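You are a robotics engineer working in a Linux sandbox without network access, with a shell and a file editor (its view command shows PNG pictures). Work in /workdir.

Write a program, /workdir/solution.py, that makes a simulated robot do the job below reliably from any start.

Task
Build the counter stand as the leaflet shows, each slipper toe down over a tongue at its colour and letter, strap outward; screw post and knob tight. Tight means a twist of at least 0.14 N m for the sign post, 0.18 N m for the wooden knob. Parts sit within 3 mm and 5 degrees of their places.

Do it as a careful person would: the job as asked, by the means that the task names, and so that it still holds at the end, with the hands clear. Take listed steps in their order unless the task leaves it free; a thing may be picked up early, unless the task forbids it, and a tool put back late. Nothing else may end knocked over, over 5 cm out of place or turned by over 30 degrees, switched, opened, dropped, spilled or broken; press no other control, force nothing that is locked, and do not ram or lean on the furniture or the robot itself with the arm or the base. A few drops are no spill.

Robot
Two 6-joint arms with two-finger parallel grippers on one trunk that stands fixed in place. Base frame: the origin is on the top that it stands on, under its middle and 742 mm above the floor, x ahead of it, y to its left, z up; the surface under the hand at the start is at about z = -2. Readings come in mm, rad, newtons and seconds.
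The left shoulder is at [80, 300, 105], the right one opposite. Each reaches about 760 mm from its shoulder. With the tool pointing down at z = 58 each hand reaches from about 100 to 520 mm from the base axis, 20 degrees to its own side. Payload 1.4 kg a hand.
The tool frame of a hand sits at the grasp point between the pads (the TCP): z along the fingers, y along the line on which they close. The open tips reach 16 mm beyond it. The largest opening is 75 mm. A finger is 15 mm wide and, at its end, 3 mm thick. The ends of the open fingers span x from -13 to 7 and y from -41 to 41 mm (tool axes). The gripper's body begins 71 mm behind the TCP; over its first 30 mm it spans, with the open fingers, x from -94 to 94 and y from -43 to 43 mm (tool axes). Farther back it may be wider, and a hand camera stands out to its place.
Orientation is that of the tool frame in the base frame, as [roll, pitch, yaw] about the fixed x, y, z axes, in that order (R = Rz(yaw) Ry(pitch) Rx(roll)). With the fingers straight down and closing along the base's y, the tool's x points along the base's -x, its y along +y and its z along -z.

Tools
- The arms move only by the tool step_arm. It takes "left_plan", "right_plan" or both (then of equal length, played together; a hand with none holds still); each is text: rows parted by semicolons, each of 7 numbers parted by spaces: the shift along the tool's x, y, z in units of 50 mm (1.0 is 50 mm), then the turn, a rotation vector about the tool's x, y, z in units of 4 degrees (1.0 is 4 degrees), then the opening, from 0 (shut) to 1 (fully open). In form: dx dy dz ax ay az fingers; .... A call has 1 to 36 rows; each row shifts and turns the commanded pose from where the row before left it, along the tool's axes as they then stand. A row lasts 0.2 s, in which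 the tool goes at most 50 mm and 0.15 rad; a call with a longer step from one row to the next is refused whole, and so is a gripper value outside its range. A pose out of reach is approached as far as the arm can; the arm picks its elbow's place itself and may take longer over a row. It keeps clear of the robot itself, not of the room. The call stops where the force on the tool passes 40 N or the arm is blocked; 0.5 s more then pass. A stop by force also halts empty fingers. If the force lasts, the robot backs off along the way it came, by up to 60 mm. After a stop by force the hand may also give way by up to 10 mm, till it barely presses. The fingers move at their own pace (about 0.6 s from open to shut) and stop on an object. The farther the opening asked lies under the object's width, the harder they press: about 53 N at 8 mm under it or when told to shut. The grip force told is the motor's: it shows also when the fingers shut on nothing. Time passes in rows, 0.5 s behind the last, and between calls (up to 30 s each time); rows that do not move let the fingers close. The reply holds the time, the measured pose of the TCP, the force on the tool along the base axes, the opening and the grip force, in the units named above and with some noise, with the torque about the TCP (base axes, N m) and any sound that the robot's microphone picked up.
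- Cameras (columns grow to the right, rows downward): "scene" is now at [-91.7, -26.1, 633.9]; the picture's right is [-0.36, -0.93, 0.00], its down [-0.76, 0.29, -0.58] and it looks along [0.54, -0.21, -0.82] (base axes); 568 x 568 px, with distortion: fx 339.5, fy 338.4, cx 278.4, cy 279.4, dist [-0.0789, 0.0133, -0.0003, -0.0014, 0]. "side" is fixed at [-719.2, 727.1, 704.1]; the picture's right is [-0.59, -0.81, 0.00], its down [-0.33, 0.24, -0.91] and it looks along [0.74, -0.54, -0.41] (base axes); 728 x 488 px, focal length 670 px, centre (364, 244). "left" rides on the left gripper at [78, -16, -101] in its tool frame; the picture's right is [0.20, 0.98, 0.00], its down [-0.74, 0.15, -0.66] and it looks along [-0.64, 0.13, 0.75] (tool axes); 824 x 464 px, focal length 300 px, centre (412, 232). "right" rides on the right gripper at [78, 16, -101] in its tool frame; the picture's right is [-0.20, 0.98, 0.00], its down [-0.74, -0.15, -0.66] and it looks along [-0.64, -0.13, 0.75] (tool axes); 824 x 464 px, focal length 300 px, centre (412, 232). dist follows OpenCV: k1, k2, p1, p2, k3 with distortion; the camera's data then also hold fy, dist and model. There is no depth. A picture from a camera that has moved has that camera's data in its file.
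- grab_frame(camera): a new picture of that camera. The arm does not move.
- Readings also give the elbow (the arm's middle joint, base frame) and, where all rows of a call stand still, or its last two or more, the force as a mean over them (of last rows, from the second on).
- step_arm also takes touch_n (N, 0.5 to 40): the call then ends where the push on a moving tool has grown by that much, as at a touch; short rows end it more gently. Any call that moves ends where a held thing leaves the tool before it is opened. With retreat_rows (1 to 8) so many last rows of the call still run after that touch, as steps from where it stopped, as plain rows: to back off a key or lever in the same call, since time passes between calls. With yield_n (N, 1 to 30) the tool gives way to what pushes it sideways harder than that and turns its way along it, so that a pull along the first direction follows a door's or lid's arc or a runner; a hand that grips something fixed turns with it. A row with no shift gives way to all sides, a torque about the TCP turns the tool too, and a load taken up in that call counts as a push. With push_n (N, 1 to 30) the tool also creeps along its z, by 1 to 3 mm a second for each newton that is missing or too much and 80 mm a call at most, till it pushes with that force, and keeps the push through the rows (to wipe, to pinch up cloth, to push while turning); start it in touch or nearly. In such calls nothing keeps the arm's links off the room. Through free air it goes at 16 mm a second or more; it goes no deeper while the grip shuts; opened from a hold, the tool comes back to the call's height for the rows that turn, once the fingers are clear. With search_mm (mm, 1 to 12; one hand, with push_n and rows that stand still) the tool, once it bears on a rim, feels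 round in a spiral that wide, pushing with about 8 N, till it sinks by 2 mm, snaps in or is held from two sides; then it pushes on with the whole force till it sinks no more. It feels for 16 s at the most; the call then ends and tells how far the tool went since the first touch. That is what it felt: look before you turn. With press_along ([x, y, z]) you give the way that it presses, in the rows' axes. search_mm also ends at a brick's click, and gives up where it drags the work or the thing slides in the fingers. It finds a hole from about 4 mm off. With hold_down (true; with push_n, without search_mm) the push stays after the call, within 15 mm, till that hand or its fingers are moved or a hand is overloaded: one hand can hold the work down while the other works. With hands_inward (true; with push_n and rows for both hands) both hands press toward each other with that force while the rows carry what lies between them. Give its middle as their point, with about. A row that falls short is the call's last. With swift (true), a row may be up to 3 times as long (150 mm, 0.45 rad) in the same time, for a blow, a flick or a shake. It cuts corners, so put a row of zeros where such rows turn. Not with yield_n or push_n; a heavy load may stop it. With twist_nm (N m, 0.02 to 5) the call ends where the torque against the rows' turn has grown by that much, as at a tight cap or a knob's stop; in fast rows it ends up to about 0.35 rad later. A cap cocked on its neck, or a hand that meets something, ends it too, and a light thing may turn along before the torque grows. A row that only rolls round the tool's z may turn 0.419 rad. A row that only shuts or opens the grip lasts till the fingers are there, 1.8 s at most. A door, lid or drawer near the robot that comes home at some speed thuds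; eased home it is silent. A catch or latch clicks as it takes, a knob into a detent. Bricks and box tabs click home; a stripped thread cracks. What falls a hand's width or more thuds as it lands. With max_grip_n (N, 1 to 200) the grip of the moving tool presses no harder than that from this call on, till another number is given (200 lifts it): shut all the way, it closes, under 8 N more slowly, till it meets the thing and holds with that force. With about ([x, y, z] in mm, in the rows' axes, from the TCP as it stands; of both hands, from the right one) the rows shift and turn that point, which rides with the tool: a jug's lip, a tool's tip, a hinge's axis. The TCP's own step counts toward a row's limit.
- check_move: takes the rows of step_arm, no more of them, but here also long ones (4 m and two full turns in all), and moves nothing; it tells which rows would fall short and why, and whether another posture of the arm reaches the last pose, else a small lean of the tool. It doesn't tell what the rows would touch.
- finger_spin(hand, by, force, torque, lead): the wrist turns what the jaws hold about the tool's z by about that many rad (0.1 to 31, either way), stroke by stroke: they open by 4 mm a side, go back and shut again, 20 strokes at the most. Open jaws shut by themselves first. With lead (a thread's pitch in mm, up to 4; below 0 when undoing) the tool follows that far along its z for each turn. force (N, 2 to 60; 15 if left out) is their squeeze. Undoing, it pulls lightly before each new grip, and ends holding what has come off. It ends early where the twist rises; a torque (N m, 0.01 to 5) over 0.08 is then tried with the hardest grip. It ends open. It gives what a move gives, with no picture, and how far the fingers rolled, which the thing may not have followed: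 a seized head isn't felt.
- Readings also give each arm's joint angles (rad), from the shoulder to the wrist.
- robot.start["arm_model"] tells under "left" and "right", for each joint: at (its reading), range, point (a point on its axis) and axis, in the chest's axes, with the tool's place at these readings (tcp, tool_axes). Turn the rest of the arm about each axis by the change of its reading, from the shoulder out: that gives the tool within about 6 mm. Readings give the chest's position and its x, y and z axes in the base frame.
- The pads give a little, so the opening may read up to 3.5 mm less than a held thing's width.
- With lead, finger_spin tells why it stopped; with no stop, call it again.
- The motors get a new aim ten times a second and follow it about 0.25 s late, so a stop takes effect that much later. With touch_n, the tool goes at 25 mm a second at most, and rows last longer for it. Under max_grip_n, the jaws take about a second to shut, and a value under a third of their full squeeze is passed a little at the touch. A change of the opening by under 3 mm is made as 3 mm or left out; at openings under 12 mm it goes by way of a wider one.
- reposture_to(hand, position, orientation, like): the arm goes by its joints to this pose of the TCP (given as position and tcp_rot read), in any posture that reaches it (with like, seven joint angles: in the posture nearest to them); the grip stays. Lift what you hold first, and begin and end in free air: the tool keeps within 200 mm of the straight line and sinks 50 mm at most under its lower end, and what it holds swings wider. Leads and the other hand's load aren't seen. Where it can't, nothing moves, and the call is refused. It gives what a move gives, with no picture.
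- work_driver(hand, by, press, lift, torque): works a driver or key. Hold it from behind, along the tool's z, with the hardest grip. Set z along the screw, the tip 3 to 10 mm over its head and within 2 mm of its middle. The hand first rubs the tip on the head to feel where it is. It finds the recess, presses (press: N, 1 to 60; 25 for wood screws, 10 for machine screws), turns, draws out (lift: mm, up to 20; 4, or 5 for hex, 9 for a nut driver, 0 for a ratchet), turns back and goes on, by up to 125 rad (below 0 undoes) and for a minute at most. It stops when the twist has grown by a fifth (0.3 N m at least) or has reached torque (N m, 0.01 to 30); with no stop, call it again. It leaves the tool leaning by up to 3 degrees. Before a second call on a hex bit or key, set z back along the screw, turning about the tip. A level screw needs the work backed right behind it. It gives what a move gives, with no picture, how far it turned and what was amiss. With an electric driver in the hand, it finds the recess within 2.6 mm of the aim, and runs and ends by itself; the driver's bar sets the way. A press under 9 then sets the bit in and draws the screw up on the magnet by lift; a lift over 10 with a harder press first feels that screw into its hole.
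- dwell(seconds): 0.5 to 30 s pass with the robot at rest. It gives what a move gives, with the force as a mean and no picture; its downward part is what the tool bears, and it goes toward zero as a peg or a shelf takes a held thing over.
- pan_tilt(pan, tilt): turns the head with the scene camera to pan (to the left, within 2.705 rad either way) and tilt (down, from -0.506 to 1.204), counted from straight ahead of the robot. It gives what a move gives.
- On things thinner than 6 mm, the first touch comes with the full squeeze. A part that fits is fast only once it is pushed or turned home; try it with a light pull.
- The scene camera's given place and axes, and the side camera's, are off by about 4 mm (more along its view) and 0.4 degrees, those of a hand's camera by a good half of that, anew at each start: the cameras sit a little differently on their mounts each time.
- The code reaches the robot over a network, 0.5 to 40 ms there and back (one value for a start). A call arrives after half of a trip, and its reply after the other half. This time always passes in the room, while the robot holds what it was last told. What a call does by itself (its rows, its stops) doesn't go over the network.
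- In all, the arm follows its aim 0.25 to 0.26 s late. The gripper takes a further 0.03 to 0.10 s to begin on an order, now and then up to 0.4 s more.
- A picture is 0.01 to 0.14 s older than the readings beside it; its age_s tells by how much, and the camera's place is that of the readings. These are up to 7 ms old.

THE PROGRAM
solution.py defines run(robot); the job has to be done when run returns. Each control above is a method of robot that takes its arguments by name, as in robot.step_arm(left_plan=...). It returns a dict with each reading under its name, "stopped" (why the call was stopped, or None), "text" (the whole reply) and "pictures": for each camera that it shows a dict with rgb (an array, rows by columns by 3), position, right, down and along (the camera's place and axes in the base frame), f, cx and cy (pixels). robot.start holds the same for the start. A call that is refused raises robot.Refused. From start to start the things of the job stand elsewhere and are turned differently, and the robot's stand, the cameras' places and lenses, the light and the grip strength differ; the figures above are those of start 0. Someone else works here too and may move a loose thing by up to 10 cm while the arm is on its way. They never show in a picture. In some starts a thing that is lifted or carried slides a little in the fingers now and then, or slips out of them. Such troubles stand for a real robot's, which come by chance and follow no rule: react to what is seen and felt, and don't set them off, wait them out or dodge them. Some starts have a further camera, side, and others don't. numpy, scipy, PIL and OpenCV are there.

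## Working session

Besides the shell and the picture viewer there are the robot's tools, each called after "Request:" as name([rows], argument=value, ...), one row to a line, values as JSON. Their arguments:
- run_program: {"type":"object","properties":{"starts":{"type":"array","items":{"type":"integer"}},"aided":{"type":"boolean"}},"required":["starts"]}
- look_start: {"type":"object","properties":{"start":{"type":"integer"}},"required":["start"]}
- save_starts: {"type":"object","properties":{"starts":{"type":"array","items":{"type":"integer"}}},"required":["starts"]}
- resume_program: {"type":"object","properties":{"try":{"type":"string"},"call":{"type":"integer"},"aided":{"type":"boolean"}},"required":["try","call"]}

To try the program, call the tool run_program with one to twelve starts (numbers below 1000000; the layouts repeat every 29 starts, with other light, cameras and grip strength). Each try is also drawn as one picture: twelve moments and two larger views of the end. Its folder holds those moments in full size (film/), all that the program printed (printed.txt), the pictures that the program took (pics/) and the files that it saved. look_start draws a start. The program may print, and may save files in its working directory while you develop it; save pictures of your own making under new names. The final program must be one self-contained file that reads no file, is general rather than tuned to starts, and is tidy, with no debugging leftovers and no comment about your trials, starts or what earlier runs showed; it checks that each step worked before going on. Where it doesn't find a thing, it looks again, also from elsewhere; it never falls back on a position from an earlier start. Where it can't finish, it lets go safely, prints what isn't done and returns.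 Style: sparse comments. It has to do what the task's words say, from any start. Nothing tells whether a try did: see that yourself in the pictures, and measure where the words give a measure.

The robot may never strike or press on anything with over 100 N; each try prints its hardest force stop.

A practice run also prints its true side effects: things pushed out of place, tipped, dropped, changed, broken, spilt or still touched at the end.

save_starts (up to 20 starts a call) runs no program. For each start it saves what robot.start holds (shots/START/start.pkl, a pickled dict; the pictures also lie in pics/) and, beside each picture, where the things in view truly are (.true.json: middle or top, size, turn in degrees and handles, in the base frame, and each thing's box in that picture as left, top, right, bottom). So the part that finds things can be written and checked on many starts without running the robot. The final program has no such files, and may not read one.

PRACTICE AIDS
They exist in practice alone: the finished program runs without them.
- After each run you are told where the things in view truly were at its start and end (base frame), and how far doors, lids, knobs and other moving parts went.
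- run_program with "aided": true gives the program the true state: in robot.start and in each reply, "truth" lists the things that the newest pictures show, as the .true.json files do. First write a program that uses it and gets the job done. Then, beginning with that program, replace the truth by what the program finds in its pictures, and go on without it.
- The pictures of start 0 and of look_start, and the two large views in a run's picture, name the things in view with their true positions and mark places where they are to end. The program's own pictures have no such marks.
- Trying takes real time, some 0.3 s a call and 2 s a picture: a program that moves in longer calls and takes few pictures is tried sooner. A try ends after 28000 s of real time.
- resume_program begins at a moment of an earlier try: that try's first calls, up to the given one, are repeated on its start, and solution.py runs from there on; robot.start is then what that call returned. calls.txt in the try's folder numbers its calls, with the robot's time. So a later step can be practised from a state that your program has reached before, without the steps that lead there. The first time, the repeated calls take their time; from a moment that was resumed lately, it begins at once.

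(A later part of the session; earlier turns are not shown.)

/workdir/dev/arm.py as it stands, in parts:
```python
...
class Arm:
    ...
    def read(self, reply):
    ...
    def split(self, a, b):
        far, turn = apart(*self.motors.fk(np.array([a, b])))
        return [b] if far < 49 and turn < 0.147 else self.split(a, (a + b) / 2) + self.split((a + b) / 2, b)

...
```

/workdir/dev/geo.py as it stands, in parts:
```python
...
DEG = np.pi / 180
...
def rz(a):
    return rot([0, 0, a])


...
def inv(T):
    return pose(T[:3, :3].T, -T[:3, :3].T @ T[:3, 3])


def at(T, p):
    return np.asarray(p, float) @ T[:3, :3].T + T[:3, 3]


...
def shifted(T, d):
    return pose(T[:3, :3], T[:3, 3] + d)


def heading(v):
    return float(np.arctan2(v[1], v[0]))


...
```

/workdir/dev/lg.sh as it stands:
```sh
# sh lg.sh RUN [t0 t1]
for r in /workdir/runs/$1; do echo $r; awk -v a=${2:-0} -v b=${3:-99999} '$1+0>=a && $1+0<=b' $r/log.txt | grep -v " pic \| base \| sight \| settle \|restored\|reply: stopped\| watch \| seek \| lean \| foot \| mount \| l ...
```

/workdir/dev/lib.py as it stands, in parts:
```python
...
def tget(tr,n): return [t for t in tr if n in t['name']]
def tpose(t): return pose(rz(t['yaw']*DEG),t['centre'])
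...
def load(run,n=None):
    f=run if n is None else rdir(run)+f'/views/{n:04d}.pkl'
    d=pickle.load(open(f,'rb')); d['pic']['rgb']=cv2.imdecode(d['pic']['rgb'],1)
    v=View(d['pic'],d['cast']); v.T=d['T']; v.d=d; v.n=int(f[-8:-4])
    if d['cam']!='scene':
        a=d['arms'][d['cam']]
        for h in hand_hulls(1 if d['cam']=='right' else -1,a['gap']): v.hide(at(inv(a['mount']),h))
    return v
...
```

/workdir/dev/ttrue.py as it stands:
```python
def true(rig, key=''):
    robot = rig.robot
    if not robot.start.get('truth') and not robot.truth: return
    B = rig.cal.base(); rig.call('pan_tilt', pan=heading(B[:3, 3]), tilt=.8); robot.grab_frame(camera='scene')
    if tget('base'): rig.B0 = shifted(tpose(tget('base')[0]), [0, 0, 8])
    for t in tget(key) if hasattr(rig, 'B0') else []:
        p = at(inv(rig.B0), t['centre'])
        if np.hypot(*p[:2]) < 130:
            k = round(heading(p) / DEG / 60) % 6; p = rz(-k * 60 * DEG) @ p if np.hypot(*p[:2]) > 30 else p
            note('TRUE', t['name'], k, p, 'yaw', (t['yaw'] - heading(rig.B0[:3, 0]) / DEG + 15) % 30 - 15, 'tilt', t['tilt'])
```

View /workdir/runs/035_start63/film.png

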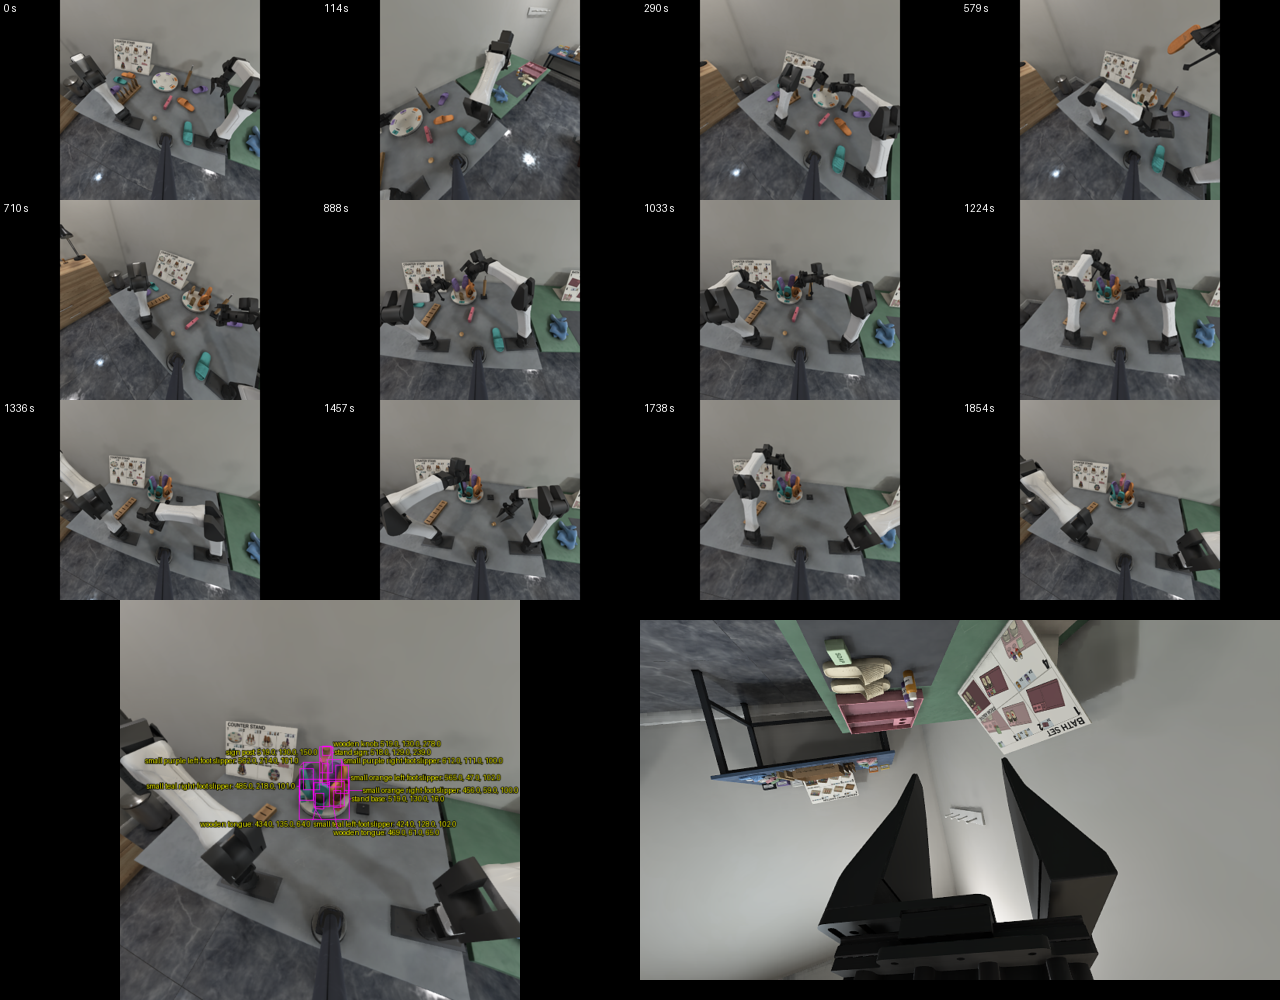

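```bash
cd /workdir/dev && cat > fin.py <<'E'
import sys,re,glob,numpy as np
for r in sys.argv[1:]:
  for d in sorted(glob.glob('/workdir/runs/'+r)):
    L=open(d+'/log.txt').read(); print(d[14:])
    first={}
    for m in re.finditer(r'TRUE wooden tongue (\d) (\[.*\]) yaw (\S+) tilt (\d+)',L.split(' END')[0]): first.setdefault(m[1],m[2]+' '+m[4])
    L=L.split(' END')[-1]
    for k in '012345':
        a=re.search(r'slipper %s (\[.*\]) yaw (\S+) tilt (\d+)'%k,L); b=re.search(r'tongue %s (\[.*\]) yaw (\S+) tilt (\d+)'%k,L)
        print('  ',k,a and ' '.join(a.groups()),' | ',b and ' '.join(b.groups()),' | bare',first.get(k))
E
python3 fin.py '035*'
```

```text
035_start63
   0 [94.1 -12.5 76.0] 6.00 95  |  [84.4 -3.1 41.0] 0.00 5  | bare [82.2 -0.3 40.0] 0
   1 [93.7 11.3 77.0] -2.00 97  |  [84.9 3.0 40.0] 0.00 5  | bare [83.5 -0.4 40.0] 2
   2 [94.0 -8.0 77.0] 5.00 97  |  [85.0 -1.4 40.0] 0.00 4  | bare [82.3 -0.1 40.0] 0
   3 [94.6 8.6 78.0] -2.00 98  |  [85.1 0.9 40.0] 0.00 3  | bare [83.3 -1.2 40.0] 1
   4 [94.1 -12.5 76.0] 7.00 95  |  [85.2 -2.9 41.0] 0.00 5  | bare [82.1 -0.1 40.0] 0
   5 [94.8 5.0 78.0] 1.00 98  |  [85.0 0.8 40.0] 0.00 3  | bare [81.4 0.4 40.0] 0
035_start68
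   0 [93.9 -6.5 77.0] 7.00 96  |  [84.6 -0.3 39.0] 0.00 3  | bare [81.6 0.1 39.0] 0
   1 [93.9 11.6 76.0] -8.00 95  |  [84.4 3.3 40.0] 0.00 5  | bare [80.6 -0.5 39.0] 2
   2 [94.8 -8.8 77.0] 1.00 97  |  [85.2 -1.6 39.0] 0.00 3  | bare [81.6 -1.4 39.0] 0
   3 [94.4 5.5 77.0] -6.00 96  |  [84.5 -1.3 39.0] 0.00 3  | bare [81.6 0.1 39.0] 0
   4 [93.3 -12.5 76.0] 7.00 95  |  [84.4 -4.4 40.0] 0.00 5  | bare [81.2 0.8 39.0] 1
   5 [94.2 10.4 76.0] -8.00 95  |  [84.6 2.6 40.0] 0.00 5  | bare [82.8 0.2 39.0] 0
035_start73
   0 [94.1 -6.4 77.0] 3.00 97  |  [85.0 0.5 39.0] 0.00 3  | bare [82.0 1.4 39.0] 0
   1 [93.6 13.1 76.0] -6.00 95  |  [84.9 4.3 40.0] 1.00 5  | bare [83.3 1.1 39.0] 0
   2 [91.9 -7.5 79.0] 5.00 93  |  [84.6 -0.0 39.0] 0.00 3  | bare [82.4 0.1 39.0] 0
   3 [86.9 8.5 79.0] -4.00 91  |  [81.0 0.4 40.0] 0.00 1  | bare [82.0 0.4 39.0] 0
   4 [93.3 -11.6 76.0] 8.00 95  |  [84.6 -2.9 40.0] 0.00 5  | bare [81.1 0.9 39.0] 0
   5 [93.2 13.5 76.0] -7.00 95  |  [84.8 4.5 40.0] 0.00 5  | bare [81.5 0.6 39.0] 0
035_start78
   0 [94.9 -8.2 77.0] 1.00 97  |  [84.5 -0.7 39.0] 0.00 3  | bare [81.3 -0.6 39.0] 0
   1 [94.7 5.9 77.0] -5.00 97  |  None  | bare [82.8 -0.7 39.0] 0
   2 [94.6 -13.3 76.0] 4.00 96  |  [85.6 -3.8 40.0] 0.00 5  | bare [82.2 -0.9 39.0] 0
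   3 [87.9 12.7 78.0] -4.00 90  |  [83.7 2.1 40.0] 0.00 5  | bare [80.4 -0.9 39.0] 1
   4 [86.8 10.7 79.0] -5.00 90  |  [81.3 2.1 40.0] -1.00 2  | bare [82.0 0.0 39.0] 0
   5 [93.6 11.7 76.0] -7.00 95  |  None  | bare [79.6 0.8 39.0] 2
```

```bash
cd /workdir/dev && cat > fin2.py <<'E'
import sys,re,glob,numpy as np,pickle
from lib import *
for r in sys.argv[1:]:
  for d in sorted(glob.glob('/workdir/runs/'+r)):
    L=open(d+'/log.txt').read(); print(d[14:])
    times={int(m[2]):float(m[1]) for m in re.finditer(r'([\d.]+)   pic (\d+)',L)}
    mounted=[float(m[1]) for m in re.finditer(r'([\d.]+) lowered',L)]
    low=[m[1] for m in re.finditer(r'lowered (\[.*?\])',L)]
    S={}; B=None
    for f in sorted(glob.glob(d+'/views/*.pkl')):
        n=int(f[-8:-4])
        if not mounted or times[n]<mounted[0]-100: continue
        tr=pickle.load(open(f,'rb'))['truth']
        if tget(tr,'base'): B=shifted(tpose(tget(tr,'base')[0]),[0,0,8])
        for t in tget(tr,'slipper') if B is not None else []:
            p=at(inv(B),t['centre'])
            if np.hypot(*p[:2])<110 and 70<p[2]<82:
                k=round(heading(p)/DEG/60)%6; p=rz(-k*60*DEG)@p
                S.setdefault(k,[]).append((times[n],p[0],p[1]*(1 if k%2 else -1),t['tilt']))
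    for (k,s),l in zip(S.items(),low):
        s=np.array(s); t=s[:,0]-s[0,0]
        print('  ',k,l.ljust(20),' '.join('%4d:%3.0f,%3.0f,%d'%(t[i],*s[i,1:]) for i in sorted({np.abs(t-x).argmin() for x in (0,5,20,60,200,500,9999)})))
E
python3 fin2.py '035*'
```

```text
035_start63
   5 [-6.5 -6.0 -0.9]        0: 88,  8,91    2: 88,  8,91    9: 88,  8,91   58: 88,  8,91  198: 95,  7,96  495: 95,  4,96 1239: 95,  5,98
   4 [3.6 -1.3 0.1]          0: 92, 14,94    2: 92, 14,94   10: 92, 14,94   52: 92, 14,94  205: 93, 13,95  401: 95, 13,96 1146: 94, 13,95
   0 [3.6 -30.8 0.2]         0: 90, 14,92    3: 90, 14,92   16: 90, 14,92   61: 90, 14,92  193: 93, 14,94  523: 94, 12,96 1058: 94, 12,95
   1 [-3.3 0.9 0.2]          0: 89, 11,91    2: 89, 11,91   19: 89, 11,91   62: 94, 11,94  201: 95, 13,96  503: 95, 13,97  960: 94, 11,97
   2 [3.6 -16.2 -0.8]        0: 92,  9,96    2: 92,  9,96   10: 92,  9,96   54: 92,  9,96  154: 94, 10,98  510: 94,  9,98  898: 94,  8,97
   3 [-3.7 -31.6 0.8]        0: 95,  9,96    2: 95,  9,96   16: 95,  9,96   55: 95, 12,96  280: 95, 11,97  488: 95, 11,97  815: 95,  9,98
035_start68
   5 [-5.2 0.3 0.4]          0: 89, 12,90    2: 89, 12,90   12: 89, 12,90   57: 89, 13,90  195: 89, 14,91  499: 91, 14,91 1481: 94, 10,95
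   4 [4.5 -5.6 -0.2]         0: 90,  9,91    2: 90,  9,91    9: 90,  9,91   63: 90,  9,91  183: 90, 10,92  497: 94, 12,95 1426: 93, 13,95
   0 [2.9 -33.0 -0.6]        0: 86,  5,90    2: 86,  5,90   11: 86,  5,90   61: 86,  5,90  206: 87,  5,91  457: 93,  8,95 1347: 94,  6,96
   1 [-3.0 -2.6 1.4]         0: 90, 14,91    2: 90, 14,91   10: 90, 14,91   64: 90, 14,91  191: 90, 14,91  585: 94, 13,95 1253: 94, 12,95
   2 [3.4 -1.1 1.6]          0: 90,  4,91    2: 90,  4,91   16: 90,  4,91   61: 90,  4,91  196: 91,  4,91  502: 96,  9,96 1124: 95,  9,97
   3 [-0.8 -28.3 0.1]        0: 91,  9,93    2: 91,  9,93   29: 91,  9,93   60: 92, 10,94  307: 95,  8,97  504: 95,  8,97  974: 94,  6,96
035_start73
   4 [2.7 0.2 -1.2]          0: 89, 13,90    2: 89, 13,90   21: 89, 13,90   55: 89, 13,90  206: 89, 13,90  493: 90, 14,91 1413: 93, 12,95
   5 [-4.7 -2.3 0.9]         0: 88, 15,90    2: 88, 15,90   31: 88, 15,90   51: 88, 15,90  184: 88, 15,90  498: 91, 15,92 1307: 93, 13,95
   1 [-2.4 -0.7 -0.5]        0: 92, 13,93    2: 92, 13,93   11: 92, 13,93   60: 94, 14,94  197: 94, 14,94  413: 95, 14,96 1183: 94, 13,95
   0 [4.0 -31.0 0.1]         0: 88,  3,91    2: 88,  3,91   10: 88,  3,91   66: 88,  3,91  201: 89,  3,92  363: 92,  6,94 1134: 94,  6,97
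   3 [-3.9 -53.0 -1.6]       0: 86,  5,90    2: 86,  5,90   19: 86,  5,90   60: 86,  5,90  195: 87,  7,91  558: 88,  9,91 1030: 87,  9,91
   2 [4.7 -14.9 -0.0]        0: 89,  9,90    2: 89,  9,90   15: 89,  9,90   62: 90, 10,90  164: 90, 10,90  499: 91,  8,91  935: 92,  7,93
035_start78
   5 [-3.7 -2.4 -0.1]        0: 86, 10,90    2: 86, 10,90   10: 86, 10,90   62: 86, 10,90  187: 87, 11,91  504: 90, 13,93 1285: 94, 12,95
   4 [-7.7 -59.0 1.8]        0: 87,-11,91    2: 87,-11,91   21: 87,-11,91   60: 87,-11,91  194: 87,-11,91  494: 87,-13,90 1195: 87,-11,90
   0 [3.6 -0.7 -0.5]         0: 92,  7,93    2: 92,  7,93   28: 92,  7,93   46: 92,  7,93  203: 94,  7,94  414: 95,  8,95 1100: 95,  8,97
   1 [-4.4 -16.0 0.5]        0: 88,  9,90    6: 88,  9,90   13: 88,  9,90   64: 88,  9,90  198: 96,  9,96  506: 95,  9,97  941: 95,  6,97
   2 [3.2 -17.2 0.7]         0: 93,  8,95    2: 93,  8,95   17: 93,  8,95   55: 93,  8,95  150: 95, 14,96  498: 94, 14,97  836: 95, 13,96
   3 [-7.2 -4.0 -1.5]        0: 89,  9,91    7: 89,  9,91   64: 89, 10,91  275: 88, 13,90  436: 88, 13,90  750: 88, 13,90
```

```bash
cd /workdir/dev; sh lg.sh 035_start73 0 130 | head; grep -n "base\|pic\|stand" ../runs/035_start73/log.txt | head -40 | cut -c1-120
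```

```text
/workdir/runs/035_start73
   0.0 CHECKPOINT 0 looking over the table cpu 0
  67.5 CHECKPOINT 52 
  67.5 TROUBLE the right hand's camera does not find the base
2:  20.7   pic 10 scene looking over the table
3:  22.3   pic 12 scene looking over the table
4:  23.9   pic 14 scene looking over the table
5:  31.3 stand 0.95 leaflet 0.36 [474.4 519.5 -8.3] 0.02
36:  36.9   pic 20 right looking over the table
38:  38.2   pic 22 right looking over the table
40:  45.7   pic 25 right looking over the table
41:  45.7   base right False 72 0.26 [2.3 0.6 -2.0 -0.6 1.6 0.1 0.2] 0.80
42:  47.5   pic 28 right looking over the table
43:  47.5   base right False 71 0.27 [1.7 0.1 -3.1 -0.7 1.9 0.0 0.2] 0.80
44:  54.4   pic 31 right looking over the table
45:  54.4   base right False 51 0.18 [0.06 0.45 0.79 0.42 -0.12 0.10 -0.28] 0.80
46:  57.2   pic 34 right looking over the table
47:  57.2   base right False 49 0.18 [1.1 -0.3 -0.8 -0.5 0.1 -0.5 0.0] 0.80
48:  58.5   pic 37 right looking over the table
49:  58.5   base right False 15 0.05 [-0.06 -0.05 -0.09 0.04 0.02 -0.02 0.01] 0.80
50:  60.5   pic 40 right looking over the table
51:  60.5   base right False 101 0.45 [4.2 3.4 2.0 -0.6 0.5 0.9 0.1] 0.80
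52:  62.3   pic 43 right looking over the table
53:  62.3   base right False 47 0.16 [0.41 -0.01 -0.96 0.02 0.59 -0.04 0.46] 0.80
54:  63.8   pic 46 right looking over the table
55:  63.8   base right False 54 0.20 [0.03 0.00 0.11 0.02 -0.04 -0.06 0.05] 0.80
56:  65.6   pic 49 right looking over the table
57:  65.6   base right False 94 0.35 [0.5 -0.5 2.7 0.8 0.5 0.4 -0.2] 0.80
58:  67.5   pic 52 right looking over the table
59:  67.5   base right False 45 0.16 [0.60 0.08 -0.71 -0.40 0.25 0.10 0.28] 0.80
61:  67.5 TROUBLE the right hand's camera does not find the base
62:  92.2   pic 63 scene looking over the table
63:  93.8   pic 65 scene looking over the table
64:  95.3   pic 67 scene looking over the table
65: 102.8 stand 0.94 leaflet 0.36 [474.0 519.3 -8.2] 0.02
96: 107.7   pic 73 right looking over the table
98: 109.1   pic 75 right looking over the table
100: 116.5   pic 78 right looking over the table
101: 116.5   base right True 184 0.98 [0.08 0.09 0.01 -0.07 0.03 0.05 -0.01] 3.34
102: 124.3   pic 81 right looking over the table
103: 124.3   base right True 237 0.99 [0.03 0.07 0.01 -0.07 0.00 -0.01 0.02] 4.23
104: 126.8   pic 84 right looking over the table
105: 126.8   base right True 257 0.98 [0.05 -0.05 -0.01 0.00 0.01 0.00 0.03] 3.80
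106: 131.9   pic 87 right looking over the table
```

```bash
cd /workdir; ls; ls dev; wc -l dev/{geo,kin,plan,vis,models,parts,see,arm,scout,carry,job,devtools,ttrue}.py; cat dev/build.sh; cat dev/lg.sh
```

```text
__pycache__
dev
pics
runs
shots
solution.py
start0
v
arm.py
build.sh
carry.py
cp.py
devtools.py
e.py
ed.py
f1.py
f2.py
f3.py
f4.py
f5.py
f6.py
fall.sh
fin.py
fin2.py
geo.py
job.py
kin.py
lay.py
lg.sh
lib.py
mkcp.py
models.py
mont.py
old
parts.py
plan.py
q.py
q2.py
s1.py
s2.py
s3.py
s4.py
scout.py
see.py
st.sh
t10.py
t12.py
t13.py
t14.py
t15.py
t16.py
t17.py
t18.py
tboot.py
tlib.py
ttrue.py
vis.py
    96 dev/geo.py
    70 dev/kin.py
   157 dev/plan.py
   164 dev/vis.py
   126 dev/models.py
   229 dev/parts.py
    96 dev/see.py
   578 dev/arm.py
   266 dev/scout.py
   422 dev/carry.py
   444 dev/job.py
    72 dev/devtools.py
    10 dev/ttrue.py
  2730 total
cd /workdir/dev; for f in geo kin plan vis models parts see arm scout carry job; do [ -f $f.py ] && { cat $f.py; echo; echo; }; done > ../solution.py; cat devtools.py ttrue.py "$@" >> ../solution.py; echo "run = safe(run)" >> ../solution.py; python3 -m py_compile ../solution.py
# sh lg.sh RUN [t0 t1]
for r in /workdir/runs/$1; do echo $r; awk -v a=${2:-0} -v b=${3:-99999} '$1+0>=a && $1+0<=b' $r/log.txt | grep -v " pic \| base \| sight \| settle \|restored\|reply: stopped\| watch \| seek \| lean \| foot \| mount \| leaflet \| bring " | sed "s,; the commanded pose is now the measured one,,; s,(.* hand): ,," | cut -c1-150 | grep -v "^   *File\|^      "; done
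```

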